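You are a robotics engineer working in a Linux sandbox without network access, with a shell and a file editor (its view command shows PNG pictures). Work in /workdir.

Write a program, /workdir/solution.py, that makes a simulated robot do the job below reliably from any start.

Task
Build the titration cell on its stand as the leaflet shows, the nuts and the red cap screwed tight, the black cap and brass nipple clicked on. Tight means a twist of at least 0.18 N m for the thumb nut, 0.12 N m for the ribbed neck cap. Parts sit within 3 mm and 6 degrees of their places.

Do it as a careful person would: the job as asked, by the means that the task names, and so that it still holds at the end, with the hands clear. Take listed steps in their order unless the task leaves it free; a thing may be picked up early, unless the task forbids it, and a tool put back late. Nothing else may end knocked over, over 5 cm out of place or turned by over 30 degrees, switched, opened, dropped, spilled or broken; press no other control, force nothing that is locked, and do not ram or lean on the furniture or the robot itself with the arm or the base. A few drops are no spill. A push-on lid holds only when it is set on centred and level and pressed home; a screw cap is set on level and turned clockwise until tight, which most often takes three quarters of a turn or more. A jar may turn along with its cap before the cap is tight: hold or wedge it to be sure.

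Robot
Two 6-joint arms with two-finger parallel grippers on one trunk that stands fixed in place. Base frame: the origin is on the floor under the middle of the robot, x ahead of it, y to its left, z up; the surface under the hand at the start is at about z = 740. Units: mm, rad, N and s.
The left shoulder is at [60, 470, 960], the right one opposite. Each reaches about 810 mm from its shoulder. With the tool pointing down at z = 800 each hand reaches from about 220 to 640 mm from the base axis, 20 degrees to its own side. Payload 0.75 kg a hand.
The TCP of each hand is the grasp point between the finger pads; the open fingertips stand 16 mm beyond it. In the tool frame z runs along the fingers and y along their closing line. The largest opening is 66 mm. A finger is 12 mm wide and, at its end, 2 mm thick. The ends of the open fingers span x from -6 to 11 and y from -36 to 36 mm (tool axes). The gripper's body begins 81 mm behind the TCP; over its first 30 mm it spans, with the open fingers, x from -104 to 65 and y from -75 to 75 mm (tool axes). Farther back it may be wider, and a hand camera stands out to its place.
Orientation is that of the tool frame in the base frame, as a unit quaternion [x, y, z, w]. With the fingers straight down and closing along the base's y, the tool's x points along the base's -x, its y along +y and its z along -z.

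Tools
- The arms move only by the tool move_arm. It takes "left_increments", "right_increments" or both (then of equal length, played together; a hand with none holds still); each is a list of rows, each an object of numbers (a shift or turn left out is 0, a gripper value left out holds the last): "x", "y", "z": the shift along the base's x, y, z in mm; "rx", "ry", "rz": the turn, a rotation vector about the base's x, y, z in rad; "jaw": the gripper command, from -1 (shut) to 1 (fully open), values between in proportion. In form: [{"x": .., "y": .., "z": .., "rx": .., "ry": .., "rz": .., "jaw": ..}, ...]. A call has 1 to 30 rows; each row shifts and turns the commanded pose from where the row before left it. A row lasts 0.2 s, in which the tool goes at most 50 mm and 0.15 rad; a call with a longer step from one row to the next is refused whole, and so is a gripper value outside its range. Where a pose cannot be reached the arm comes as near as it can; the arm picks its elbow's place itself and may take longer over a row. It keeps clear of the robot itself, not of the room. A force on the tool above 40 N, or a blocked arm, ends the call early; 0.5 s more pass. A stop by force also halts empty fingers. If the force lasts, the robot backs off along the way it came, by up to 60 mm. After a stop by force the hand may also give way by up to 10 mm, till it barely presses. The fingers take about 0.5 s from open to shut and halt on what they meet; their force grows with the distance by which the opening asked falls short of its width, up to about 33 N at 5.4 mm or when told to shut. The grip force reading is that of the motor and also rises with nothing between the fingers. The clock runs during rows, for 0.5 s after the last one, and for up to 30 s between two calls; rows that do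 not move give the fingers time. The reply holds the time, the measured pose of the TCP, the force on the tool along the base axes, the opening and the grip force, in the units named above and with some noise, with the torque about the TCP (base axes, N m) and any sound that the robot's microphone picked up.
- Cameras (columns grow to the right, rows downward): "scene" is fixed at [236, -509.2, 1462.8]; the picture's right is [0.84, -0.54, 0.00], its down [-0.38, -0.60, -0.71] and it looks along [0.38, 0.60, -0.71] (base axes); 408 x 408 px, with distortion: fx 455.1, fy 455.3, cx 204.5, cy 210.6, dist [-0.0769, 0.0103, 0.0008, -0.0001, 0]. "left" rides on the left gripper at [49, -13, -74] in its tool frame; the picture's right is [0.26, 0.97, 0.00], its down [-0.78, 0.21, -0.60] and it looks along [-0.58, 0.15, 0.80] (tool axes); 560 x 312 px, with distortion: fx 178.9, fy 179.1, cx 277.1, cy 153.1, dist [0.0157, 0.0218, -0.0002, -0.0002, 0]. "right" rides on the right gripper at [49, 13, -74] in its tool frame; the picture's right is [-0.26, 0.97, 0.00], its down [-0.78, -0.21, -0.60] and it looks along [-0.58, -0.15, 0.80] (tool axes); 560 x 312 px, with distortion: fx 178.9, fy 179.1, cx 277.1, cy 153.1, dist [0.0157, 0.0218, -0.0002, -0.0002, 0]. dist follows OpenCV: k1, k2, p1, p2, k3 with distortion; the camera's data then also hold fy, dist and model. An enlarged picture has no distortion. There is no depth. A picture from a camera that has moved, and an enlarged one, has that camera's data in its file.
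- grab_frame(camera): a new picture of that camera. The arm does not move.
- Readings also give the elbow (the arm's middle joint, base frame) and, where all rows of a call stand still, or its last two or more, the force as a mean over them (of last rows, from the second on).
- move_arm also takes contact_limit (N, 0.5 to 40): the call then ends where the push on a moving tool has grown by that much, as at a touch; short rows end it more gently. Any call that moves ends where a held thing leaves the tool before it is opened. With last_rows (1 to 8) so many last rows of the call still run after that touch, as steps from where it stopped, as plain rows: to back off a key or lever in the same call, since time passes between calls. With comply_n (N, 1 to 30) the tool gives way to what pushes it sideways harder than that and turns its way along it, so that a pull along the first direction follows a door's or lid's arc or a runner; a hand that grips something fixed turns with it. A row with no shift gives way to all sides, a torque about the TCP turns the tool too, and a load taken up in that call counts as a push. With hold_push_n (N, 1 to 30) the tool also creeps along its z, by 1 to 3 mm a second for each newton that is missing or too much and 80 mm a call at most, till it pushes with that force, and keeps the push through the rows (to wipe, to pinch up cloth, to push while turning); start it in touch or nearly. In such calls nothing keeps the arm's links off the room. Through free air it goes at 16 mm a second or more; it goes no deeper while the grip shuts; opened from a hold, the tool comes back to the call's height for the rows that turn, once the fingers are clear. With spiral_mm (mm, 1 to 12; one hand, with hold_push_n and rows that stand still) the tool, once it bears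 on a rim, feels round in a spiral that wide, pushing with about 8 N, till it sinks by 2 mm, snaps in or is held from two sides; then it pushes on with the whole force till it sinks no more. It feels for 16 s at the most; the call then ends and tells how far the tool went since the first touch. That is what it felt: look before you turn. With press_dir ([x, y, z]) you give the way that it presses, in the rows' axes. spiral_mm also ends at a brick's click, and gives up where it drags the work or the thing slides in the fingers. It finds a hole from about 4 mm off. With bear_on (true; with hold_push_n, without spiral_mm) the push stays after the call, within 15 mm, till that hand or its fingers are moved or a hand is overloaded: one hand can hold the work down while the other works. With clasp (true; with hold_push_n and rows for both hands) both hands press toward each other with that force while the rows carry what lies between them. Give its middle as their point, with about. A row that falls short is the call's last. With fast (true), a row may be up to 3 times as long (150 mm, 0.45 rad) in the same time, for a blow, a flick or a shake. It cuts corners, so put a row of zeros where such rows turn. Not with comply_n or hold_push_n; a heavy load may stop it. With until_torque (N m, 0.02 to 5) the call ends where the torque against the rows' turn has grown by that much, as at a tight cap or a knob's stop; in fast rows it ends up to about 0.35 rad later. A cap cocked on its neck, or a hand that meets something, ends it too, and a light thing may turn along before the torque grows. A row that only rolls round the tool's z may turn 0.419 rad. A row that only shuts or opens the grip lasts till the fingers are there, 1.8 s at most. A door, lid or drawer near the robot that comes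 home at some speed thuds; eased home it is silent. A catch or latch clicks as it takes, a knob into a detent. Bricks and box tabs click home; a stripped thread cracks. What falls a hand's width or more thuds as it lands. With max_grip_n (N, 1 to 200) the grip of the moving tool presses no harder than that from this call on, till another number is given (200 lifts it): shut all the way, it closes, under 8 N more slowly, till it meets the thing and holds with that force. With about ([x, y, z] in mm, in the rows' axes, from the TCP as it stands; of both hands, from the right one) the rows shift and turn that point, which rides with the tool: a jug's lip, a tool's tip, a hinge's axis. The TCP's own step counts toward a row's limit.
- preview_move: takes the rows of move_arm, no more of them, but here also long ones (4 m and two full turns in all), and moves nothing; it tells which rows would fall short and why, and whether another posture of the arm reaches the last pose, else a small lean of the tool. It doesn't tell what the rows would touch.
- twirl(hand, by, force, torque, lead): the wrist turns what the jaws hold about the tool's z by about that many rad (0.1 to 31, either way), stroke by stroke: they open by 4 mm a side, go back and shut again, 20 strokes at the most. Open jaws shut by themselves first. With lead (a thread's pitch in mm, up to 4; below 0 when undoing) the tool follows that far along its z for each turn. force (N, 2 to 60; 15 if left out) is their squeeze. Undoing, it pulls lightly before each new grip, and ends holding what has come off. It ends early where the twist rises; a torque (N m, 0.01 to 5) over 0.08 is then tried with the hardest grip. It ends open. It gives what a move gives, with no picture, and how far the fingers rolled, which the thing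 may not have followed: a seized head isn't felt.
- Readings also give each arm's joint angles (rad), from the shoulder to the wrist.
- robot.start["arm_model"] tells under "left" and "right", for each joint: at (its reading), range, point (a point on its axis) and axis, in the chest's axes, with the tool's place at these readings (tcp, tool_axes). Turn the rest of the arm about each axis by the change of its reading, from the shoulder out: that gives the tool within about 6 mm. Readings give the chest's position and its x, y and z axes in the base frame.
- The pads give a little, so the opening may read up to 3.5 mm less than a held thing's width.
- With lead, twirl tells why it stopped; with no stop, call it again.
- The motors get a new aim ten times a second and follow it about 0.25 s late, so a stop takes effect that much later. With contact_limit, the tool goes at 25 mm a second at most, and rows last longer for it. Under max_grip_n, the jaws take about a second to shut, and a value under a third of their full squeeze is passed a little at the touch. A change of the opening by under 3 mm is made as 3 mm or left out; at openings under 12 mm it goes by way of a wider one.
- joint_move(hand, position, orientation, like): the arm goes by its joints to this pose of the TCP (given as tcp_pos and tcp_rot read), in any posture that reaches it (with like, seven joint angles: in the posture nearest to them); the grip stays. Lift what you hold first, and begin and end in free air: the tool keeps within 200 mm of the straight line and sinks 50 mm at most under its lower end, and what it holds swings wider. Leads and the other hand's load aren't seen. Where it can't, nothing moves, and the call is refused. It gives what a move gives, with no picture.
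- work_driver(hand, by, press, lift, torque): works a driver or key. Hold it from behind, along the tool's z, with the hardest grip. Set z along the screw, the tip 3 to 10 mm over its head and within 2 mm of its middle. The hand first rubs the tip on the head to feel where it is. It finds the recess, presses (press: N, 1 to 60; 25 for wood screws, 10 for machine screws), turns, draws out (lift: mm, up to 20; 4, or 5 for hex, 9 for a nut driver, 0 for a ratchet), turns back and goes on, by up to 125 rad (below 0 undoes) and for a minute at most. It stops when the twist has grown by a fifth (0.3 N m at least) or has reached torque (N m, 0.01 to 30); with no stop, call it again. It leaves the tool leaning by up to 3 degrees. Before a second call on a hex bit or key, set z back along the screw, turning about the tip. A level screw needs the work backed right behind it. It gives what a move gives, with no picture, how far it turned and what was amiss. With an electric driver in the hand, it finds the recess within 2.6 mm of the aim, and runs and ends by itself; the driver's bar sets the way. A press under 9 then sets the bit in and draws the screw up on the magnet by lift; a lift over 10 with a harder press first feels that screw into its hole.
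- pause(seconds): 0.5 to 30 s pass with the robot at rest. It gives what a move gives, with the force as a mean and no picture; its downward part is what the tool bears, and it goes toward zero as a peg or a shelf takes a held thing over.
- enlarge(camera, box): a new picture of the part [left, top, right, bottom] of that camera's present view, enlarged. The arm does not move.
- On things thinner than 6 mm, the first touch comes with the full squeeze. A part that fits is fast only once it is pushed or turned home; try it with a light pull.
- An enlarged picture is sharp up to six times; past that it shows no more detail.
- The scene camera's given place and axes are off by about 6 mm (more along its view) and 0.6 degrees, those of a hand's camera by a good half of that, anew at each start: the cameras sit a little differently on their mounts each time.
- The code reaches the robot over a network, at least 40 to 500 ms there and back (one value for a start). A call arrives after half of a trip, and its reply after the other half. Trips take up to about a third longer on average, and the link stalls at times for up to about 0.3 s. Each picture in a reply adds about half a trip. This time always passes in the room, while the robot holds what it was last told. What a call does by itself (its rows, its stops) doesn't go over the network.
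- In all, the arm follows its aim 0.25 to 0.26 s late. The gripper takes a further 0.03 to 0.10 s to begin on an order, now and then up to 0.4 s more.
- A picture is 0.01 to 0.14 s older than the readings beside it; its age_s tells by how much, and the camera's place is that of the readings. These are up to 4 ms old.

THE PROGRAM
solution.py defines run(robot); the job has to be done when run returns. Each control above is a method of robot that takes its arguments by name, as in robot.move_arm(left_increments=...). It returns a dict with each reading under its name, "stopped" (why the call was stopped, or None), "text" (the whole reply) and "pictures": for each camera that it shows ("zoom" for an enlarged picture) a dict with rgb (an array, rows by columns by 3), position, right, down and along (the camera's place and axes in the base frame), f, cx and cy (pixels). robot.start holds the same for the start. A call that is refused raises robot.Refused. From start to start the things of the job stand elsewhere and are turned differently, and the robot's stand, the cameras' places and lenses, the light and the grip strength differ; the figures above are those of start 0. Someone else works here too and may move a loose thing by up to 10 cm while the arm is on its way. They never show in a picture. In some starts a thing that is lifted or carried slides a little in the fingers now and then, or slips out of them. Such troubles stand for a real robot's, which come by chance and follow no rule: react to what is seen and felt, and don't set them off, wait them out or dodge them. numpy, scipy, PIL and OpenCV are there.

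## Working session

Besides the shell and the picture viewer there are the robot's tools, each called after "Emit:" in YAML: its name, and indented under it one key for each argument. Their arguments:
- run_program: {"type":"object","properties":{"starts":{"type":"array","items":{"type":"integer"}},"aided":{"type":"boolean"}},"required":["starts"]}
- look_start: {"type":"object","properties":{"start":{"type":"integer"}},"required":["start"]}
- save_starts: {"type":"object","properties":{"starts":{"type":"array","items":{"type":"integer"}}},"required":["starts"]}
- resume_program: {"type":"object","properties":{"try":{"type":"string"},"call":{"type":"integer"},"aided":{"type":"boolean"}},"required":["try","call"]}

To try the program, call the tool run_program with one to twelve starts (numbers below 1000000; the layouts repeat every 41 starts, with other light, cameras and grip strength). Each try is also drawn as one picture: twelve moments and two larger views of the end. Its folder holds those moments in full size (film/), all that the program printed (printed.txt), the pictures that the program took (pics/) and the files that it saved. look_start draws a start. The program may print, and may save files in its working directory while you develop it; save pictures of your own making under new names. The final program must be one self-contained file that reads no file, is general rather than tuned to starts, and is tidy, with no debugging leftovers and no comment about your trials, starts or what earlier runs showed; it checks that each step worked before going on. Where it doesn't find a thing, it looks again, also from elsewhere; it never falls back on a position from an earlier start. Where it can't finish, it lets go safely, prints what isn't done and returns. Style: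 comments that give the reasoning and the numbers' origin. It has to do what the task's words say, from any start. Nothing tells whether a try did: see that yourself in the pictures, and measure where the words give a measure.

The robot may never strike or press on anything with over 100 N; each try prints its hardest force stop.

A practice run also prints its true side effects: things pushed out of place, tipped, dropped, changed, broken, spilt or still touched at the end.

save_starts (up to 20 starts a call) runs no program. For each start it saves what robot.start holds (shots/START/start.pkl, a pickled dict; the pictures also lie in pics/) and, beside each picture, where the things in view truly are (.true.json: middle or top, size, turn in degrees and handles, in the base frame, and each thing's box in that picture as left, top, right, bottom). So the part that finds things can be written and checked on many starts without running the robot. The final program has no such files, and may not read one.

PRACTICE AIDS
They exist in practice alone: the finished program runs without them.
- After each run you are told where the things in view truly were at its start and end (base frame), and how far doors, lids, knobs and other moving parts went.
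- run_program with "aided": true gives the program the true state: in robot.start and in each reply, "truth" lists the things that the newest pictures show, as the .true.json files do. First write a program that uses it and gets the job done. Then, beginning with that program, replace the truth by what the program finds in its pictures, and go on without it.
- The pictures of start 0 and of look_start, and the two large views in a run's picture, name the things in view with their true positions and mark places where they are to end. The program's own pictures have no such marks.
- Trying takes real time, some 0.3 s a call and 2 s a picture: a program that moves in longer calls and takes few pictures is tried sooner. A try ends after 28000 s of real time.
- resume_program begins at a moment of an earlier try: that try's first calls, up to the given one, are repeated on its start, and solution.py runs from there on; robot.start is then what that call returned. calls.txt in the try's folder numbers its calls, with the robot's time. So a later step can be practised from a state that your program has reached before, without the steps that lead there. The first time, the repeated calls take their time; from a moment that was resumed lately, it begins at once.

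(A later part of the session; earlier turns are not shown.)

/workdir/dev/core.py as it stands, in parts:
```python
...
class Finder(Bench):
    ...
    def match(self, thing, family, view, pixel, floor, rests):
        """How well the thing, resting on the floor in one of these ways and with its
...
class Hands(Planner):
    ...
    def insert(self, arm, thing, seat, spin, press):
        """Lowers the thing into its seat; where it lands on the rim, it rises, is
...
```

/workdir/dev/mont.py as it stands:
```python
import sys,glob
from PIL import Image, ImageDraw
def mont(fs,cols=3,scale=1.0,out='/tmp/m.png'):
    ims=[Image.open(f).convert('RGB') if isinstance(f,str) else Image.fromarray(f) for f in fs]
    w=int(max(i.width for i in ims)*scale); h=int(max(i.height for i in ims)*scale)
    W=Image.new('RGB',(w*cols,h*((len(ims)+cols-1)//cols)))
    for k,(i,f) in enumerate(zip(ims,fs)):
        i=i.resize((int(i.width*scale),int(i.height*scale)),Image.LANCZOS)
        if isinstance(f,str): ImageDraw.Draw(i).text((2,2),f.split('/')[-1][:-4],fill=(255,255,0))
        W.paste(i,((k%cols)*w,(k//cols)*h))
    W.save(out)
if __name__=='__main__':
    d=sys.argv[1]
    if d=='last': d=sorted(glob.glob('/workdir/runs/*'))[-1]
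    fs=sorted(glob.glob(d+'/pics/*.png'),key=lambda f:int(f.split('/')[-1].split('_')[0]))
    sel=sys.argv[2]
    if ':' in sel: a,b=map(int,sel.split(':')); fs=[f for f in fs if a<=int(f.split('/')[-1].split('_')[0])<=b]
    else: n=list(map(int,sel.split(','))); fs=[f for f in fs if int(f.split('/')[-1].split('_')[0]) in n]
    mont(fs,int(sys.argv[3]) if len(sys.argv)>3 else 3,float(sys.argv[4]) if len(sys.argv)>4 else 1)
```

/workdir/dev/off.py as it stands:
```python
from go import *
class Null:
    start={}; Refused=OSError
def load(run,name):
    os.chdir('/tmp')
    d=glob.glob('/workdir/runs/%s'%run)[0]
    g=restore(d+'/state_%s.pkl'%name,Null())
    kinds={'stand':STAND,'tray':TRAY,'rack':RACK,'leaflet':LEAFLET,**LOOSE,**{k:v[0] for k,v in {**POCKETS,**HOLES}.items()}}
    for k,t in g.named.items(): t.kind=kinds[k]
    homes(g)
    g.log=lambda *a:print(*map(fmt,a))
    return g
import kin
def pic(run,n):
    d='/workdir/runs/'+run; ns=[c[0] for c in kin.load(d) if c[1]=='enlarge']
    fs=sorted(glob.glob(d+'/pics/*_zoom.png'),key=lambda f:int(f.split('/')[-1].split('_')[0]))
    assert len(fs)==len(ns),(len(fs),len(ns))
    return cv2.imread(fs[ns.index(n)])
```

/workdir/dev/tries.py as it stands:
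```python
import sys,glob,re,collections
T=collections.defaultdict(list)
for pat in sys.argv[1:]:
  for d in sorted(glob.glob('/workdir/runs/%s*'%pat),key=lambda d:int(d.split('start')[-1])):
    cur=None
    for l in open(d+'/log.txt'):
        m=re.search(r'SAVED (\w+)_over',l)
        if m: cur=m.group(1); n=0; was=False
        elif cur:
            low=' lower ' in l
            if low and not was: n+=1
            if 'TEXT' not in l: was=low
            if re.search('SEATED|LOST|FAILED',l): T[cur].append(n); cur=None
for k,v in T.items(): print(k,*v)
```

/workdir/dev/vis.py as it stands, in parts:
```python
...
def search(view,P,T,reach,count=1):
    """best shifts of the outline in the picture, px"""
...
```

View /tmp/m.png

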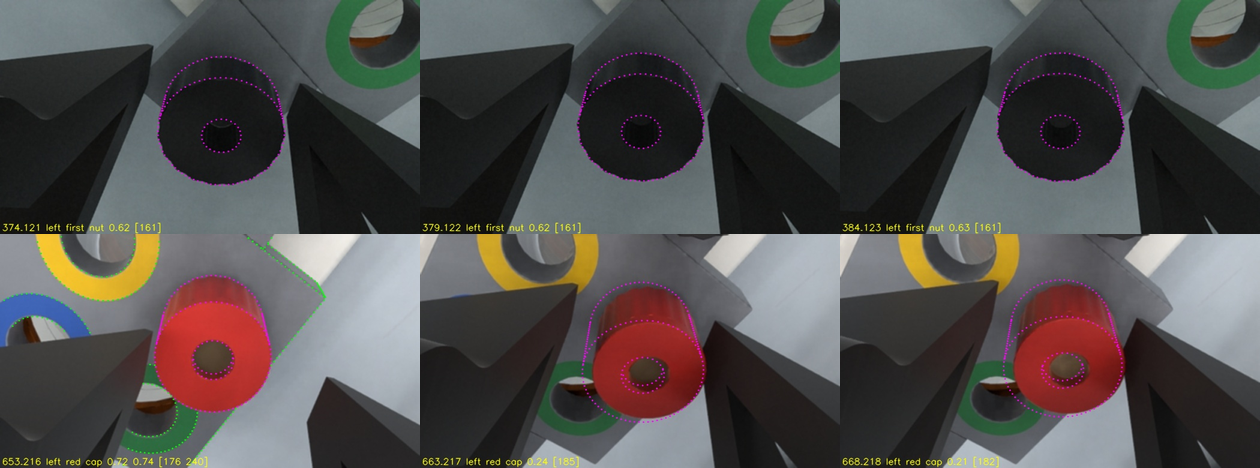

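```bash
cd /workdir; awk '$1>=659 && $1<=672' runs/046_start14/log.txt | cut -c1-130 | grep -v 'sink'; echo; awk '$1>=770 && $1<=812' runs/046_start1/log.txt | cut -c1-130 | grep -v 'sink 1\|sink 6\|sink 7'; python3 dev/tries.py 046 | cut -c1-250; grep -A3 'LOST septum' runs/045_start0/log.txt | cut -c1-150; awk '$1>=574 && $1<=600' runs/045_start0/log.txt | grep 'tray\|find\|grasped' | cut -c1-150
```

```text
659.204 left red cap 0.75 0.73 0.75 [176 303  26] d [-0.4  0.1 -0.1] [ 0.6  0.6 -0.6] 0.35s
659 SEATED red cap [-0.2 -0.2  0.3] 0.97
659 SAVED red_cap call 659
659 plan first sleeve (3, 'right', 57)
662.205 right first sleeve 0.70 [156] d [-0.5 -0.6  0.2] [0.2 0.  0.2] 0.17s
664.206 right first sleeve 0.69 [160] d [0.1 0.1 0.2] [ 0.  -0.1 -0. ] 0.11s
669 grasped first sleeve 19.40 20.90 [-3.1 -1.3 -2.5] [-2.3 -3.5  1.9]
670 lifted 19.40 [ 3.6  3.7 -3.9]
670 LOST first sleeve the right hand cannot reach its goal

770.234 left second sleeve 0.66 0.70 0.58 [164 311  17] d [-0.2  0.7  0. ] [0. 0. 0.] 0.47s
770 SEATED second sleeve [0.2 0.3 0.4] 0.37
770 SAVED second_sleeve call 770
770 plan third sleeve (5, 'right', 41)
774.235 right third sleeve 0.68 [159] d [-0.3 -1.4  0.3] [-0.1  0.1  0.2] 0.14s
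776.236 right third sleeve 0.68 [177] d [-0.1 -0.2 -0. ] [ 0.1 -0.1  0. ] 0.09s
779    sink 3.0 [-0.  -0.5  0.2] [-3.  -1.4  1.8]
782 grasped third sleeve 19.80 20.90 [0.6 1.3 0.2] [-2.8 -1.6  1.7]
783 lifted 19.80 [ 2.2  2.2 -3.1]
788.237 left head 0.69 0.71 [311   6] d [ 0.1  0.4 -0.2] [-0.   0.   0.2] 0.33s
788.238 left third sleeve 0.57 [97] d [-0.2 -0.5 -0.5] [-1.2  0.1 -0. ] 0.20s
789.239 right head 0.72 0.00 [163   0] d [-0.1 -0.1 -0.1] [-0.  0. -0.] 0.28s
789.240 right third sleeve 0.65 [109] d [-0.1  0.   0.3] [ 0.5 -0.3  0. ] 0.09s
789 SAVED third_sleeve_over call 789
792    sink 3.5 [ 1.1  0.3 -0.1] [0.4 1.3 1.7]
793    lower 13.9 16.0 [-1.7  1.7  2. ] [ 3.7  5.6 -1. ]
794    lower 11.9 12.1 [-1.9  0.5  0.1] [-1.6 -1.2  1.1]
795    lower 9.9 12.4 [-0.7  0.5  2.5] [-2.8 -2.6  1.2]
796    lower 7.9 11.9 [0.3 1.2 4. ] [-1.8 -3.9  1.5]
797    lower 5.9 11.9 [0.8 1.7 5.9] [1.3 0.9 9.2]
799.241 left head 0.67 0.60 [290   7] d [-0.1  0.1  0.1] [-0. -0.  0.] 0.34s
799.242 left third sleeve 0.62 [99] d [ 0.1 -0.3  1. ] [-0.7 -0.  -0. ] 0.11s
800.243 right head 0.73 0.00 [187   0] d [ 0.2  0.1 -0.1] [ 0.  0. -0.] 0.43s
800.244 right third sleeve 0.63 [120] d [-0.  -0.3 -0.5] [ 1.  -0.4 -0.2] 0.15s
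803    sink 3.5 [-0.8 -0.3 -1.9] [-2.1 -3.8  0.4]
804    lower 12.1 12.7 [-0.3 -0.2  0.6] [-1.1 -1.1  3.2]
805    lower 10.1 12.6 [-0.2 -0.2  2.5] [-1.9 -4.5  4.3]
806    lower 8.1 12.3 [0.2 0.7 4.2] [ 2.  -0.3 10.1]
808.245 left head 0.69 0.64 [298   7] d [ 0.  -0.1 -0.1] [-0.  -0.   0.1] 0.32s
808.246 left third sleeve 0.57 [96] d [ 0.2 -0.6  1.3] [-4.1  0.  -0.1] 0.10s
809.247 right head 0.73 0.00 [191   0] d [0.2 0.1 0.1] [ 0. -0. -0.] 0.59s
809.248 right third sleeve 0.41 [120] d [-0.1  0.1 -0.2] [0.5 0.3 0.2] 0.27s
812    sink 3.5 [-0.6  0.5 -1.3] [-4.2 -5.7 -0.2]
first_spacer 1 1 3 1 1 1 1
second_spacer 1 1 1 1 1 1 1
cup 1 1 1 1 1 1 1
gasket 1 1 1 1 1 1 1 1
head 1 1 1 1 1 1 1
first_nut 1 1 1 1 1 1 1
second_nut 1 1 1 1 4 1 1
septum 5 2 2 2 1 2 3
red_cap 1 1 1 1 1 1 1
first_sleeve 2 1 1 1 7 1
second_sleeve 1 1 1 1 1 1
third_sleeve 12 11 2 1 1 1 12 2
generator 1 1 1 1 1 1
indicator 1 1 1 1 2 1
gas_inlet 1 2 1 1 1 1
nipple 1 1 1 2 1 1
black_cap 1 1 1 1 1 1
bead_tube 1 1 1 1 1 1
stopper 1 1 1 1 1 1
576 LOST septum it is not where it was
580.216 left stand 0.67 0.68 0.55 0.54 [201  36   4  28] d [-1.5 -0.7 -0.3] [ 0. -0.  0.] 0.61s
580 SAVED lost call 580
583.217 right tray 0.79 0.66 0.66 0.70 [162  42  46  47] d [-0.3 -0.  -0.4] [-0.   0.1 -0. ] 0.23s
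583.217 right tray 0.79 0.66 0.66 0.70 [162  42  46  47] d [-0.3 -0.  -0.4] [-0.   0.1 -0. ] 0.23s
595 grasped septum 13.20 15.10 [-0.8  0.7 -0.7] [-0.9 -0.2  3.1]
```

```bash
cd /workdir; awk '$1>=813 && $1<=945' runs/046_start1/log.txt | grep 'sleeve 0\|lower\|LOST\|SEATED' | awk '/lower/{last=$0;next}{if(last)print last; last=""; print}' | cut -c1-110 | tail -48; cd dev; python3 - <<'EOF'
import glob,cv2
from mont import mont
f=lambda r,n: sorted(glob.glob('/workdir/runs/%s/fits/%04d_*.jpg'%(r,n)))[-1]
mont([cv2.imread(f('046_start1',n))[...,::-1] for n in (788,789,808,809)],2,.9)
EOF
```

```text
846.264 right third sleeve 0.65 [116] d [-0.1 -0.1 -0.2] [ 0.9 -0.3 -0.2] 0.16s
854    lower 6.0 12.6 [1.7 1.8 6.5] [1.5 1.4 7.2]
856.266 left third sleeve 0.62 [99] d [ 0.1 -0.4  0.8] [-1.1  0.2  0.1] 0.08s
857.268 right third sleeve 0.61 [116] d [-0.1 -0.1 -0.6] [ 1.  -0.4 -0.2] 0.08s
863    lower 9.1 12.8 [0.3 1.4 3.6] [0.  1.4 6.2]
865.270 left third sleeve 0.63 [101] d [ 0.1  0.7 -0.5] [-1.   0.1  0. ] 0.10s
866.272 right third sleeve 0.62 [117] d [-0.  -0.  -0.1] [ 1.1 -0.1 -0.1] 0.08s
873    lower 7.1 12.5 [-0.4  0.6  5.3] [-0.5 -1.5  5.3]
875.274 left third sleeve 0.60 [101] d [ 0.1 -0.2  0.4] [-0.7  0.1  0. ] 0.11s
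876.276 right third sleeve 0.63 [117] d [-0.1 -0.2 -0.2] [ 1.1 -0.1 -0. ] 0.10s
883    lower 7.6 12.6 [0.4 0.2 5. ] [-4.9 -5.1  6.2]
885.278 left third sleeve 0.62 [101] d [0.  0.3 0. ] [-1.1  0.  -0. ] 0.08s
886.280 right third sleeve 0.65 [111] d [-0.  -0.2 -0.2] [ 1.1 -0.1 -0. ] 0.17s
897    lower 6.3 11.7 [0.9 0.5 5.4] [ 0.5 -0.8  7. ]
899.282 left third sleeve 0.58 [100] d [0.1 0.2 0.1] [-0.7  0.2  0.1] 0.11s
900.284 right third sleeve 0.64 [110] d [-0. -0. -0.] [ 0.9 -0.2 -0.1] 0.08s
907    lower 6.6 12.2 [-0.4  0.7  5.5] [1.5 2.2 8.3]
909.286 left third sleeve 0.61 [100] d [0.  0.  0.4] [-1.1  0.1  0. ] 0.14s
910.288 right third sleeve 0.61 [117] d [-0.  -0.2 -0.2] [ 1.  -0.2 -0.1] 0.07s
910 LOST third sleeve it does not go into its place
915.290 right third sleeve 0.36 [102] d [-5.1 -2.9 -3. ] [ 2.3 -4.2 -0. ] 0.06s
915.291 right third sleeve 0.41 [95] d [-5.5 -3.1 -4.6] [-2.5  4.6  0. ] 0.04s
915.292 right third sleeve 0.35 [93] d [-4.5 -2.6 -8.3] [-0. -0. -0.] 0.04s
915.293 right third sleeve 0.34 [102] d [-9.7 -4.7 -0.9] [ 0.8 -1.9 -0.1] 0.04s
915.294 right third sleeve 0.36 [102] d [-4.8 -2.8 -7.6] [-2.8  5.5  0. ] 0.04s
915.295 right third sleeve 0.40 [104] d [-4.5 -2.4 -2.4] [-2.6  4.5 -0. ] 0.04s
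915.296 right third sleeve 0.42 [105] d [-2.8 -1.7 -2.7] [ 1.2 -2.4  0. ] 0.04s
915.297 right third sleeve 0.62 [102] d [-2.2 -1.2  2.1] [-7.4 13.2  0.1] 0.03s
915.298 right third sleeve 0.62 [101] d [-0.4 -0.3  0.4] [-3.2  5.8  0. ] 0.04s
915.299 right third sleeve 0.64 [102] d [ 1.1  0.4 -1.2] [ 1.1 -1.9 -0. ] 0.04s
915.300 right third sleeve 0.52 [102] d [ 2.   1.  -1.9] [ 3.6 -6.  -0.2] 0.04s
915.301 right third sleeve 0.41 [78] d [6.3 3.6 6.8] [-0.3  0.8 -0.2] 0.04s
915.302 right third sleeve 0.37 [112] d [5.8 3.3 5. ] [ 1.  -1.7 -0. ] 0.04s
915.303 right third sleeve 0.38 [121] d [ 0.5  0.8 -1.2] [-2.6  4.8 -0.3] 0.06s
915.304 right third sleeve 0.36 [121] d [ 0.8  0.6 -2.3] [-1.4  2.4  0.5] 0.04s
915.305 right third sleeve 0.35 [121] d [ 0.9  0.6 -4.3] [ 0.2 -0.5  0. ] 0.04s
915.306 right third sleeve 0.35 [122] d [-0.2 -0.2 -6.5] [ 2.1 -3.9 -0.1] 0.04s
915.307 right third sleeve 0.35 [120] d [-2.  -0.7 -8.3] [ 0.8 -1.7 -0.2] 0.06s
915.308 right third sleeve 0.37 [135] d [-4.2 -2.1 -5.3] [-2.8  5.  -0.1] 0.04s
915.309 right third sleeve 0.64 [102] d [ 1.1  0.4 -1.2] [ 1.1 -1.9 -0. ] 0.05s
920.311 left third sleeve 0.57 [96] d [-0.2 -1.9  0.1] [-2.2  0.3 -0. ] 0.09s
921.313 right third sleeve 0.64 [109] d [-0.1  0.1  0.2] [ 0.5 -0.1 -0. ] 0.09s
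929    lower 5.7 11.6 [1.8 0.3 5.9] [-3.  -5.5 11.4]
931.315 left third sleeve 0.59 [97] d [-0.1  0.4  0.4] [-1.6 -0.2 -0.2] 0.09s
932.317 right third sleeve 0.68 [102] d [ 0.  -0.2 -0.1] [ 0.8 -0.1 -0. ] 0.07s
936    lower 13.5 12.3 [-1.2  0.1 -1.2] [-0.5 -1.7  4.7]
938.319 left third sleeve 0.62 [99] d [ 0.  -0.6  0.5] [-1.9  0.3  0.2] 0.09s
939.321 right third sleeve 0.64 [116] d [-0.1 -0.2 -0.3] [ 1.3 -0.2 -0.1] 0.07s
```

View /tmp/m.png

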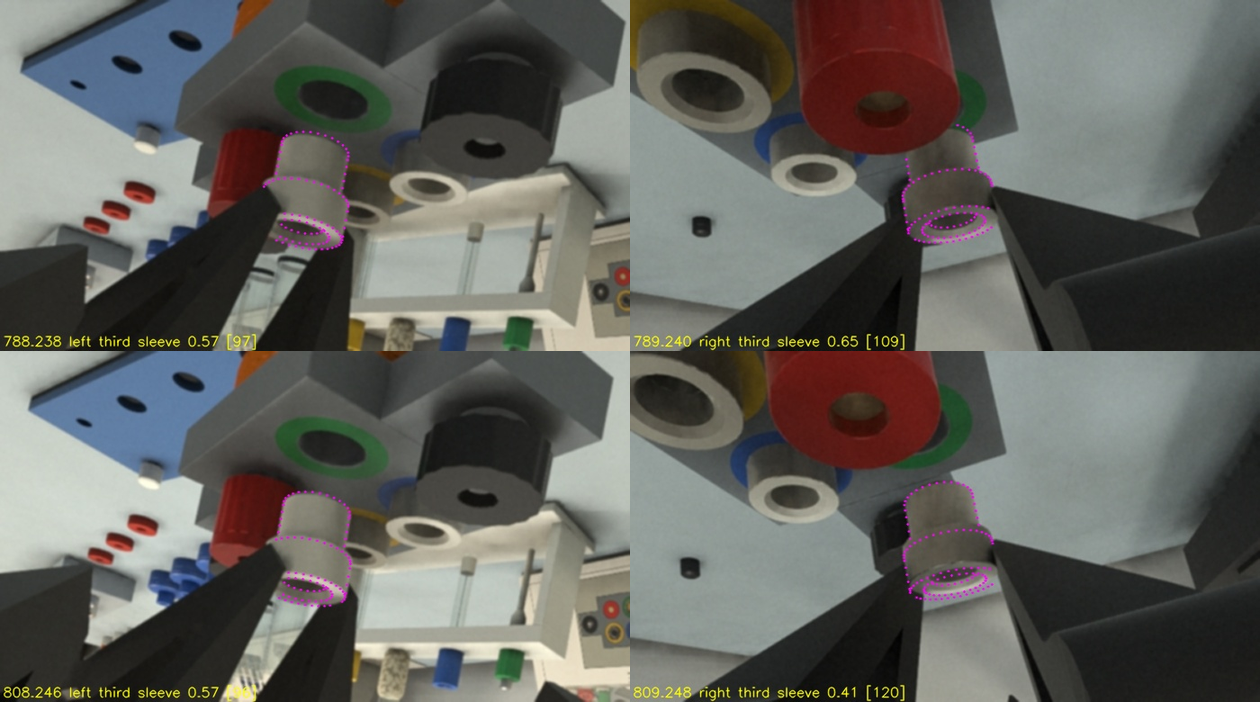

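```bash
cd /workdir; cat > dev/land.py <<'EOF'
import sys,glob,re,numpy as np,cv2
ENT={'sleeve':12.5,'septum':9.6}
pts={}
for d in sorted(glob.glob('/workdir/runs/%s*'%sys.argv[1])):
    name=None
    for l in open(d+'/log.txt'):
        m=re.search(r'plan (\w+ sleeve|septum).*?(left|right)',l)
        if m: side=m[2]
        m=re.search(r'SAVED (\w+)_over',l)
        if m:
            name=m[1] if m[1].split('_')[-1] in ENT else None; att=0; rec=[]; continue
        if not name: continue
        m=re.search(r'lower (\S+) (\S+) \[(.*?)\]',l)
        if m: rec.append((float(m[2]),np.array(m[3].split(),float)))
        elif rec and re.match(r'\d+\.\d+ ',l):
            e=ENT[name.split('_')[-1]]; ok=rec[-1][0]<e-2.5
            aside=np.array([np.cos(2.4*att),np.sin(2.4*att)])*.5*max(att-1,0)**.5
            near=[r for r in rec if r[0]<e+.7]
            if near: pts.setdefault((name,side),[]).append((*(near[0][1][:2]+aside),ok,att))
            att+=1; rec=[]
            if ok: name=None
ims=[]
for k,v in sorted(pts.items()):
    im=np.full((300,300,3),255,np.uint8); S=45
    for r in (1,2,3): cv2.circle(im,(150,150),r*S,(200,200,200),1)
    for x,y,ok,att in v: cv2.circle(im,(int(150+x*S),int(150-y*S)),4,(0,160,0) if ok else (0,0,255),-1 if att==0 else 1)
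    cv2.putText(im,'%s %s %d/%d'%(*k,sum(p[2] for p in v),len(v)),(3,14),0,.5,(0,0,0),1); ims.append(im)
ims+=[ims[0]*0]*(-len(ims)%4)
cv2.imwrite('/tmp/m.png',np.vstack([np.hstack(ims[i:i+4]) for i in range(0,len(ims),4)]))
EOF
python3 dev/land.py '04[56]'
```

```text
(no output)
```

View /tmp/m.png

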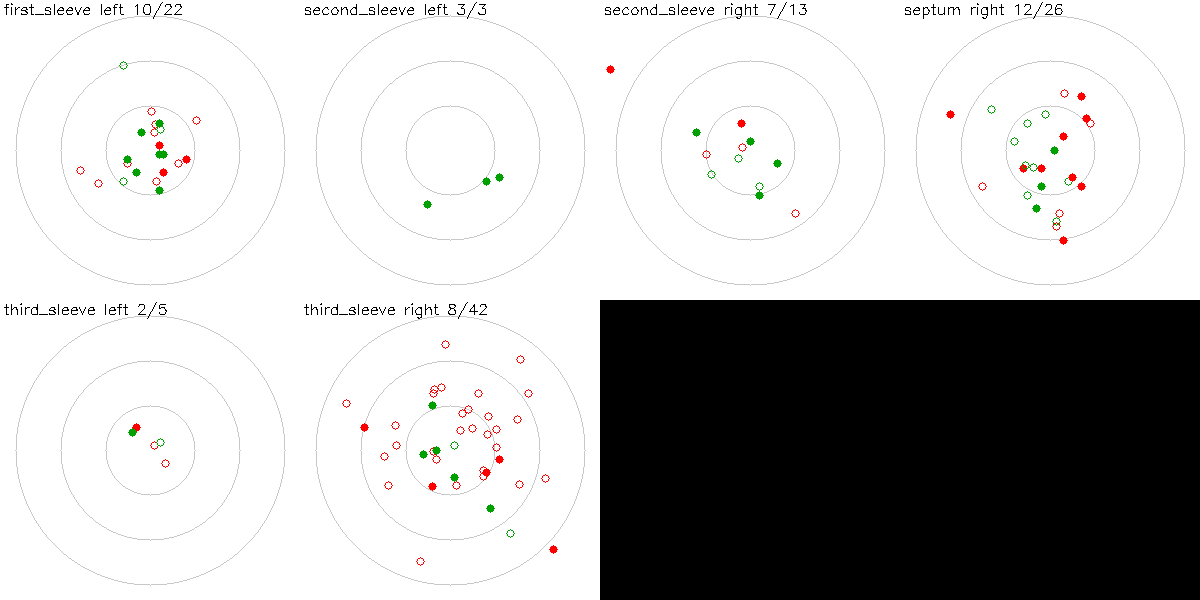

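```bash
cd /workdir; cat > /tmp/b.py <<'EOF'
import sys; sys.path.insert(0,'/workdir/dev')
from off import *
for run,side,ns in (('046_start14','right',(669,670,731,732)),('046_start4','right',(725,726)),('046_start44','left',range(307,313)),('045_start0','left',range(299,304))):
    L={c[0]:c for c in kin.load('/workdir/runs/'+run)}
    for n in ns:
        _,name,k,r,_=L[n]
        if name!='enlarge': print(run,n,name,len(k.get(side+'_increments',[])),np.delete(r[side+'_joint angles'],2)*100,np.array(r[side+'_tcp_pos']),r[side+'_finger_gap'],r[side+'_grip_force'],r[side+'_ft_force'],r['time_s'])
EOF
python3 /tmp/b.py; grep -h 'grasped head\|plan head' runs/04[56]*/log.txt | cut -c1-70 | paste - - | cut -c1-120; sed -n '/^31[01] /p' runs/046_start44/log.txt | head; awk '$1>=312 && $1<=325' runs/046_start44/log.txt | grep 'find\|blob'; grep 'find head' runs/046_start44/log.txt runs/045_start0/log.txt
```

```text
046_start14 669 move_arm 2 [  97.    91.3  144.9 -125.    97.6  213.6] [ 487.1 -124.6  767. ] 19.4 32.8 [-2.6, -3.0, 1.7] 1188.1
046_start14 670 move_arm 7 [  97.2   81.3  147.8 -119.6   99.8  204.9] [ 485.3 -124.1  807.9] 19.4 32.9 [3.6, 3.7, -3.9] 1190.3
046_start14 731 move_arm 2 [  78.9   69.3  173.  -112.4   58.3  184.3] [ 489.1 -178.5  770.2] 19.7 33.1 [-2.3, -3.0, 1.9] 1302.3
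046_start14 732 move_arm 7 [ 79.1  58.6 173.3 -98.3  62.5 167.6] [ 487.5 -175.7  815. ] 19.7 32.8 [2.9, 2.2, -3.0] 1304.5
046_start4 725 move_arm 2 [  91.1   51.3  204.7 -102.1   69.5  211.2] [ 386.5 -226.6  777. ] 19.6 33.3 [0.4, -0.2, 0.3] 1128.2
046_start4 726 move_arm 7 [ 91.3  39.8 204.9 -89.9  75.  195.7] [ 383.9 -225.3  816.6] 19.6 33.4 [0.1, 0.1, -3.4] 1130.2
046_start44 307 move_arm 1 [ 28.3  55.  179.9   0.3  77.8   0.3] [467.3 351.  774.5] 25.8 0.0 [1.3, -0.5, 1.9] 551.7
046_start44 308 move_arm 1 [ 28.3  55.3 179.9   0.3  77.7   0.2] [466.6 351.4 772.9] 25.8 0.1 [-3.1, 0.7, 1.4] 552.7
046_start44 309 move_arm 1 [ 28.1  55.9 179.6  -0.2  77.7   0.7] [467.3 352.3 771.3] 25.8 0.0 [-3.4, 1.0, 1.2] 553.6
046_start44 310 move_arm 2 [ 28.1  56.4 178.7   0.   78.7   0.5] [467.5 351.9 770.9] 15.2 33.2 [-4.5, 0.7, 0.4] 555.0
046_start44 311 move_arm 5 [ 28.4  49.7 177.8  -0.2  86.    0.9] [467.5 351.4 800.6] 0.0 25.4 [-0.4, 0.0, -3.5] 556.9
046_start44 312 joint_move 0 [ 28.6  49.7 177.5  -0.5  86.4   1.4] [468.5 350.5 801.7] 0.0 25.6 [0.2, 0.5, -3.3] 557.9
045_start0 299 move_arm 1 [ 42.8  32.3 223.9   3.3  58.6 -45.9] [344.5 336.3 774.7] 25.0 0.1 [0.6, 0.6, 1.0] 531.1
045_start0 300 move_arm 1 [ 43.1  33.  223.9   2.3  57.6 -44.9] [345.4 336.1 772.6] 25.0 0.2 [-2.3, 0.8, 1.8] 532.0
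045_start0 301 move_arm 2 [ 43.1  33.3 223.4   2.3  57.8 -44.9] [346.6 335.6 772.5] 15.2 33.4 [-3.0, 1.5, 0.3] 533.4
045_start0 302 move_arm 5 [ 43.5  24.8 222.5   1.9  66.7 -44.2] [347.3 334.2 801.1] 0.0 25.3 [0.6, -0.7, -0.3] 535.8
045_start0 303 joint_move 0 [ 43.5  24.8 222.5   1.7  66.7 -43.8] [347.5 334.1 801.2] 0.0 25.0 [0.0, 0.0, -3.1] 536.8
290 plan head (8, 'left', 0)	301 grasped head 15.20 15.50 [ 0.7 -0.8  0.4] [-3.5  1.1  1.1]
313 plan head (8, 'left', 0)	323 grasped head 15.10 15.50 [ 1.3 -0.8 -0. ] [-1.7  0.8  1.9]
292 plan head (8, 'left', 0)	303 grasped head 15.20 15.50 [0.9 0.3 0.6] [-2.   1.1  2.8]
299 plan head (8, 'left', 0)	294 plan head (8, 'left', 0)
308 grasped head 15.00 15.50 [-0.6  0.6 -0.6] [2.1 0.8 9.1]	313 plan head (8, 'left', 0)
325 grasped head 15.40 15.50 [-0.9  0.9  0.2] [0.5 0.5 4. ]	288 plan head (8, 'left', 0)
301 grasped head 15.30 15.50 [ 1.1 -0.2 -0.6] [ 0.9 -0.4  3.7]	291 plan head (8, 'left', 0)
303 grasped head 15.10 15.50 [ 1.4 -0.3  0.5] [-0.   0.2  2.9]	309 plan head (8, 'left', 0)
321 grasped head 15.40 15.50 [-0.1  0.8 -1. ] [-0.8  0.6  2.8]	290 plan head (8, 'left', 0)
305 grasped head 15.10 15.50 [-0.2 -0.2  0.1] [-1.7  0.8  2.7]	321 plan head (8, 'left', 0)
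332 grasped head 15.20 15.50 [-1.8 -0.   0.3] [ 0.9 -0.8  5.6]	293 plan head (8, 'left', 0)
304 grasped head 15.30 15.50 [-1.2  0.3 -1.2] [-0.3  0.5  4. ]	326 plan head (8, 'left', 0)
338 grasped head 15.20 15.50 [-0.7  0.5  0.1] [-0.1  0.6  1.8]	297 plan head (8, 'left', 0)
310 grasped head 15.20 15.50 [-0.4  1.2 -1.1] [-4.   1.2  0.4]	320 plan head (8, 'left', 0)
330 grasped head 15.20 15.50 [-0.7  0.9 -0.8] [-0.1 -0.   3.5]	
310 grasped head 15.20 15.50 [-0.4  1.2 -1.1] [-4.   1.2  0.4]
311 TEXT stopped in row 5 (left hand): the held thing left the tool; the commanded pose is now the measured one
314 find head 0.00 None
316 find head 0.00 None
318   blob head 0.18 0 0.58 [474.3 375.8 740. ] 0.00
320   blob head 0.18 0 0.74 [474.4 375.6 740. ] 0.00
320 find head 0.74 [474.4 375.6 740. ]
runs/046_start44/log.txt:73 find head 0.70 [480.9 373.  740. ]
runs/046_start44/log.txt:314 find head 0.00 None
runs/046_start44/log.txt:316 find head 0.00 None
runs/046_start44/log.txt:320 find head 0.74 [474.4 375.6 740. ]
runs/045_start0/log.txt:69 find head 0.74 [358.3 356.2 740. ]
runs/045_start0/log.txt:309 find head 0.00 None
runs/045_start0/log.txt:313 find head 0.77 [359.3 352.5 740. ]
```

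```bash
cd /workdir; cat > /tmp/b.py <<'EOF'
import sys; sys.path.insert(0,'/workdir/dev')
from off import *
cv2.imwrite('/tmp/m.png',np.hstack([pic('046_start44',n) for n in (316,318)]))
EOF
python3 /tmp/b.py; cat dev/offl.py
```

```text
import sys,os; sys.path.insert(0,'/workdir/dev'); os.makedirs('/tmp/w',exist_ok=True); os.chdir('/tmp/w')
import build; open('/workdir/dev/core.py','w').write(build.text())
from aid import *
class Dummy:
    start={'pictures':{}}; Refused=Exception
```

View /tmp/m.png

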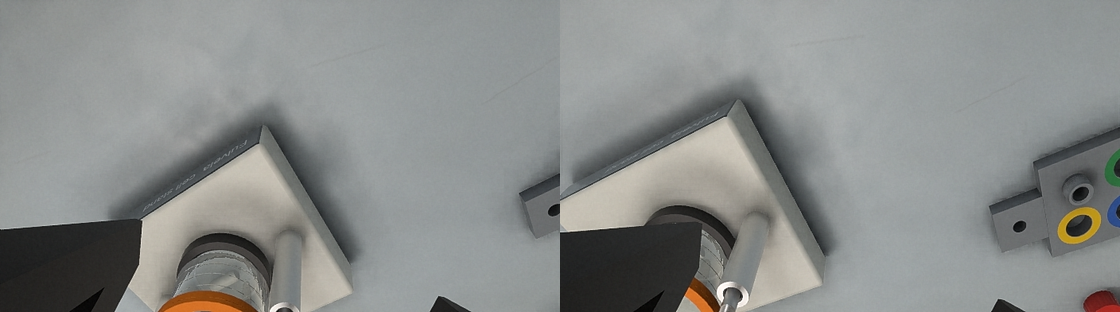

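```bash
cd /workdir; wc -l src/*.py dev/go.py; cat src/90_job.py
```

```text
   209 src/10_geometry.py
   171 src/20_parts.py
   136 src/30_belief.py
   265 src/40_arm.py
   282 src/50_vision.py
   204 src/60_bench.py
   141 src/70_find.py
   350 src/80_skills.py
   109 src/82_fasten.py
   223 src/90_job.py
    39 dev/go.py
  2129 total


# ----------------------------------------------------------------------------
# The job.
# ----------------------------------------------------------------------------

class Job(Fitter):
    def __init__(self, robot):
        super().__init__(robot)
        self.to_do = [*POCKETS, *LOOSE, *HOLES]

    # --- when something is amiss ---

    def confirm(self, thing):
        """Looks at the stand, the tray or the rack from above, and seeks it if it has gone."""
        thing.loosen([3, 3, 0, 0, 0, 0.03])
        views = self.overlook(thing.point(0, 0, thing.kind.top / 2), thing.kind.radius + 15, tilt=0.45, distance=300)
        if not sum(self.fit(view, *[t for t in self.family(thing) if t in self.things]) for view in views):
            self.find(thing)

    def stuck_in(self, thing, base, at, entry):
        """Looks whether a thing sits in a seat or a pocket, perhaps high or leaning."""
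        leans = [np.eye(3)] + [turn(size * rz(k * np.pi / 3)[0]) for size in (0.25, 0.5) for k in range(6)]
        foot, last = thing.kind.foot * EZ, (thing.parent, thing.p, thing.R)
        turned = rz(bearing(thing.R[:, 0]) * (thing.parent is base))
        guesses = ([(base, at + foot - W @ foot, W @ turned) for W in leans]
                   + [(base, at + height * EZ, turned) for height in np.linspace(0, entry, 2 + int(entry / 8))[1:]])
        middle = base.point(*at + (thing.kind.top + entry) / 2 * EZ)
        for swung in (0, 0.7, -0.7):
            for view in self.overlook(middle, thing.body().size + 12, None, swung, 0.5, distance=190 + thing.body().size):
                if self.try_out(view, thing, guesses, [1.5, 1.5, 3, 0.07, 0.07, 0]):
                    return True
                thing.put(*last, np.zeros(6))
        return False

    def recover(self, thing, seat):
        """Finds out how things stand after a hitch: whether the stand is still in its
        place, how the thing is held, or else where it has got to."""
        self.confirm(self.named["stand"])
        arm = thing.parent if thing.parent in self.arms else None
        if thing.kind is STAND:
            return
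        if arm and arm.held:
            if not self.refit(arm, thing):
                self.put_down(thing)
            return
        # What was let go near its pocket or its seat has most likely dropped into that.
        slots = [slot for slot in (thing.home, seat) if slot and thing.parent and not lean(slot.R)
                 and norm((slot.pose()[0] - thing.pose()[0])[:2]) < 40]
        self.things = [t for t in self.things if t is not thing]
        thing.put(None, *thing.pose(), np.zeros(6))
        self.save("lost")
        for slot in slots:
            if slot is thing.home:
                self.confirm(slot.base)
            if self.stuck_in(thing, slot.base, slot.at, slot.entry):
                self.things.append(thing)
                return
        self.find(thing, fallen=True)

    def persist(self, thing, seat, step):
        """Does a step until it tells that it has worked."""
        hitch = None
        for _ in range(8):
            try:
                if hitch:
                    self.recover(thing, seat)
                hitch = None
                if step():
                    return
                self.log("AGAIN", thing.name)
            except Hitch as new:
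                self.log("LOST", thing.name, new)
                hitch = new
        raise Trouble("the %s does not come right: %s" % (thing.name, hitch or "it is not as it should be"))

    # --- the stand's place ---

    def workplace(self, stand):
        """Screwing needs an upright hand, which cannot reach the middle of the bench.
        Returns the nearest place for the stand where it can, and what lies in the way."""
        home, R = stand.pose()
        screws = [R @ (*at, 190) for at in (*POSTS, NECK)]
        foot = STAND.skin[STAND.skin[:, 2] < 12][::2] @ R.T
        others = [(t, t.body()) for t in self.things if t.parent is None and t is not stand]

        places = []
        for x, y in itertools.product(range(360, 540, 10), range(0, 170, 10)):
            p = np.array([x, y, TABLE])
            cost = (sum(self.effort(p + at, 0).min() for at in screws)
                    + self.effort(p + 150 * EZ, 0.1).min()       # one hand reaches into the cup,
                    + self.effort(p + 200 * EZ, 0.6).max())      # and both reach the top of the cell
            places.append((cost + 0.02 * norm(p - home), p))
        best = 100, None, None
        for cost, p in sorted(places, key=lambda place: place[0]):
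            if cost < best[0]:
                swept = np.vstack([foot + at for at in np.linspace(home, p, 2 + int(norm(p - home) / 20))[1:]])
                near = [t for t, body in others if body.clearance(swept, 20) < 20]
                cost += sum(4 if t.name in LOOSE else np.inf for t in near)
                best = min(best, (cost, p, near), key=lambda place: place[0])
        self.log("workplace", best[0], home, best[1], [t.name for t in best[2] or ()])
        if best[1] is None:
            raise Trouble("there is no place for the stand within reach")
        return best[1:]

    def drag(self, stand, place):
        """Slides the stand by the wall of its ring, which is low enough not to tip it."""
        _, arm, hand = max(((min(ease, self.ease(room, compose((place, stand.R), hand), 10, 50)) - 2 * tilt, room.arm, hand)
                            for room in [Room(self, arm, self.things, alone=True) for arm in self.arms]
                            for tilt in self.TILTS for ease, hand in self.grasps(room.arm, stand, STAND.grip, tilt, 50)),
                           key=lambda way: way[0])
        self.grasp(arm, stand, STAND.grip, hand)
        goal = compose((place, stand.R), hand)
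        # The stand's friction is about 14 N; a pull that is too strong would carry it too far.
        for force in range(9, 30, 3):
            short = (goal[0] - arm.pose()[0]) * [1, 1, 0]
            self.log("   drag", force, short, arm.force)
            if short @ unit(place - stand.p) < 4:
                break
            self.steer(arm, goal, 6, learn=0, push=force * unit(short))
        arm.relax()
        arm.jaw(STAND.grip.width + 10)
        stand.put(None, np.r_[(arm.pose()[0] - stand.R @ hand[0])[:2], TABLE], stand.R, [4, 4, 0.05, 0, 0, 0.1])
        self.rise(arm, 50)
        self.confirm(stand)
        self.log("dragged", stand.p - place, bearing(stand.R[:, 0]) / DEG)

    def pull_near(self, stand):
        place, in_the_way = self.workplace(stand)
        track = [Body(STAND.solids, p, stand.R) for p in np.linspace(stand.p, place, 4)]
        for thing in in_the_way:
            self.persist(thing, None, lambda: self.put_down(thing, track) or True)
        if norm(stand.p - place) > 12:
            self.drag(stand, place)
        return norm(stand.p - place) <= 12

    # --- the steps ---

    def lay_in(self, bar, seat):
        """The stir bar is to lie in the cup, along the line of the posts. It is let go
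        36 mm over the bottom, which is as deep in the cup as the fingers can reach."""
        cup, drop = seat.base, 36
        along = bearing(cup.pose()[1].T @ self.named["stand"].R[:, 0])
        turns = [rz(along + end) @ ry(side * np.pi / 2) for end in (0, np.pi) for side in (1, -1)]
        way = self.fetch(bar, [Seat(cup, seat.at + drop * EZ - R[:, 2] * bar.kind.top / 2, seat.entry + 4 - drop, R,
                                    keyed=True, play=4) for R in turns])
        arm, over = way.arm, way.seat
        spin = self.line_up(arm, bar, over)
        self.sink(arm, self.hand_for(bar, over, spin, 0), (over.entry, 20, 10, 4, 0), 1.0)
        self.log("bar at", cup.body().local(bar.point(0, 0, 12.5)), arm.force)
        arm.jaw(bar.kind.grip.width + over.play)
        bar.put(cup, over.at - drop * EZ, over.R, [5, 5, 0.05, 0, 0, 0.2])
        self.rise(arm, over.entry + 10)
        for view in self.overlook(cup.point(0, 0, 20), 30, arm, distance=230):
            self.fit(view, bar, cup)
        self.log("SEATED bar", (bar.point(0, 0, 12.5) - cup.pose()[0]) @ self.named["stand"].R, wrap(2 * (bearing(bar.R[:, 2]) - along)) / 2 / DEG)
        return True

    def steps(self):
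        """The leaflet's steps 2 to 11: what to do with which part, its seat, and more.
        The entries are the lengths by which two parts overlap."""
        t = self.named
        stand, cup, head = t["stand"], t["cup"], t["head"]
        for ordinal, at in zip(("first", "second"), POSTS):
            yield self.place, ordinal + " spacer", Seat(stand, (*at, 40), 107)
        yield self.place, "cup", Seat(stand, (0, 0, 40), 12)
        # The bar goes in before the gasket narrows the cup's mouth.
        yield self.lay_in, "stir bar", Seat(cup, (0, 0, 7.5), 68, ry(np.pi / 2))
        yield self.place, "gasket", Seat(cup, (0, 0, 75), 6.2)
        yield self.place, "head", Seat(stand, (0, 0, 119.6), 27.4, keyed=True)
        # The torques leave 0.1 N m for the reading's noise and the wrist's own friction.
        for ordinal, at in zip(("first", "second"), POSTS):
            yield self.screw_on, ordinal + " nut", Seat(stand, (*at, 133.6), 13.4), 0.3
        yield self.place, "septum", Seat(head, (*NECK, 28), 9.6)
        yield self.screw_on, "red cap", Seat(head, (*NECK, 17), 16), 0.22
        # The red cap bars the right hand from the yellow port, which therefore gets
        # the sleeve that is nearest to the left hand.
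        sleeves = {"yellow": "first sleeve", "blue": "second sleeve", "green": "third sleeve"}
        for colour, name in sleeves.items():
            yield self.place, name, Seat(head, (*PORTS[colour], 14), 12.5)
        # The far ports come first, so that the hand need not reach over tall parts.
        for name, colour in (("generator", "blue"), ("indicator", "yellow"), ("gas inlet", "green")):
            yield self.place, name, Seat(t[sleeves[colour]], (0, 0, 8.5), -t[name].kind.foot)
        yield self.click_on, "nipple", Seat(t["gas inlet"], (0, 0, 19.7), 8), Grip((12.7, 25), 5.8)
        yield self.click_on, "black cap", Seat(t["indicator"], (0, 0, 23.8), 8), Grip((17, 21), 6)
        yield self.place, "bead tube", Seat(t["generator"], (0, 0, 27), 11)
        yield self.place, "stopper", Seat(t["bead tube"], (0, 0, 47.3), 10)

    def fit_part(self, do, name, seat, *more):
        thing = self.named[name]
        self.left.snapped = self.right.snapped = False
        self.persist(thing, seat, lambda: do(thing, seat, *more))
        self.to_do.remove(name)

    def work(self):
        self.survey()
        stand = self.named["stand"]
        self.persist(stand, None, lambda: self.pull_near(stand))
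        for step in self.steps():
            self.fit_part(*step)

    def withdraw(self):
        """Sets down what a hand still holds, and takes both hands clear."""
        for thing in self.things:
            if thing.parent in self.arms and thing.parent.held:
                with contextlib.suppress(Trouble):
                    self.put_down(thing)
        for arm in self.arms:
            with contextlib.suppress(Trouble):
                if arm.held:
                    arm.jaw(min(arm.gap + 10, OPENING))
                    self.rise(arm, 40)
                self.park(arm)


def run(robot):
    job = Job(robot)
    try:
        job.work()
        print("The titration cell is built.")
    except (Trouble, np.linalg.LinAlgError) as trouble:
        print("Stopped, because %s. Not fitted: %s." % (trouble, ", ".join(job.to_do)))
    job.withdraw()
```

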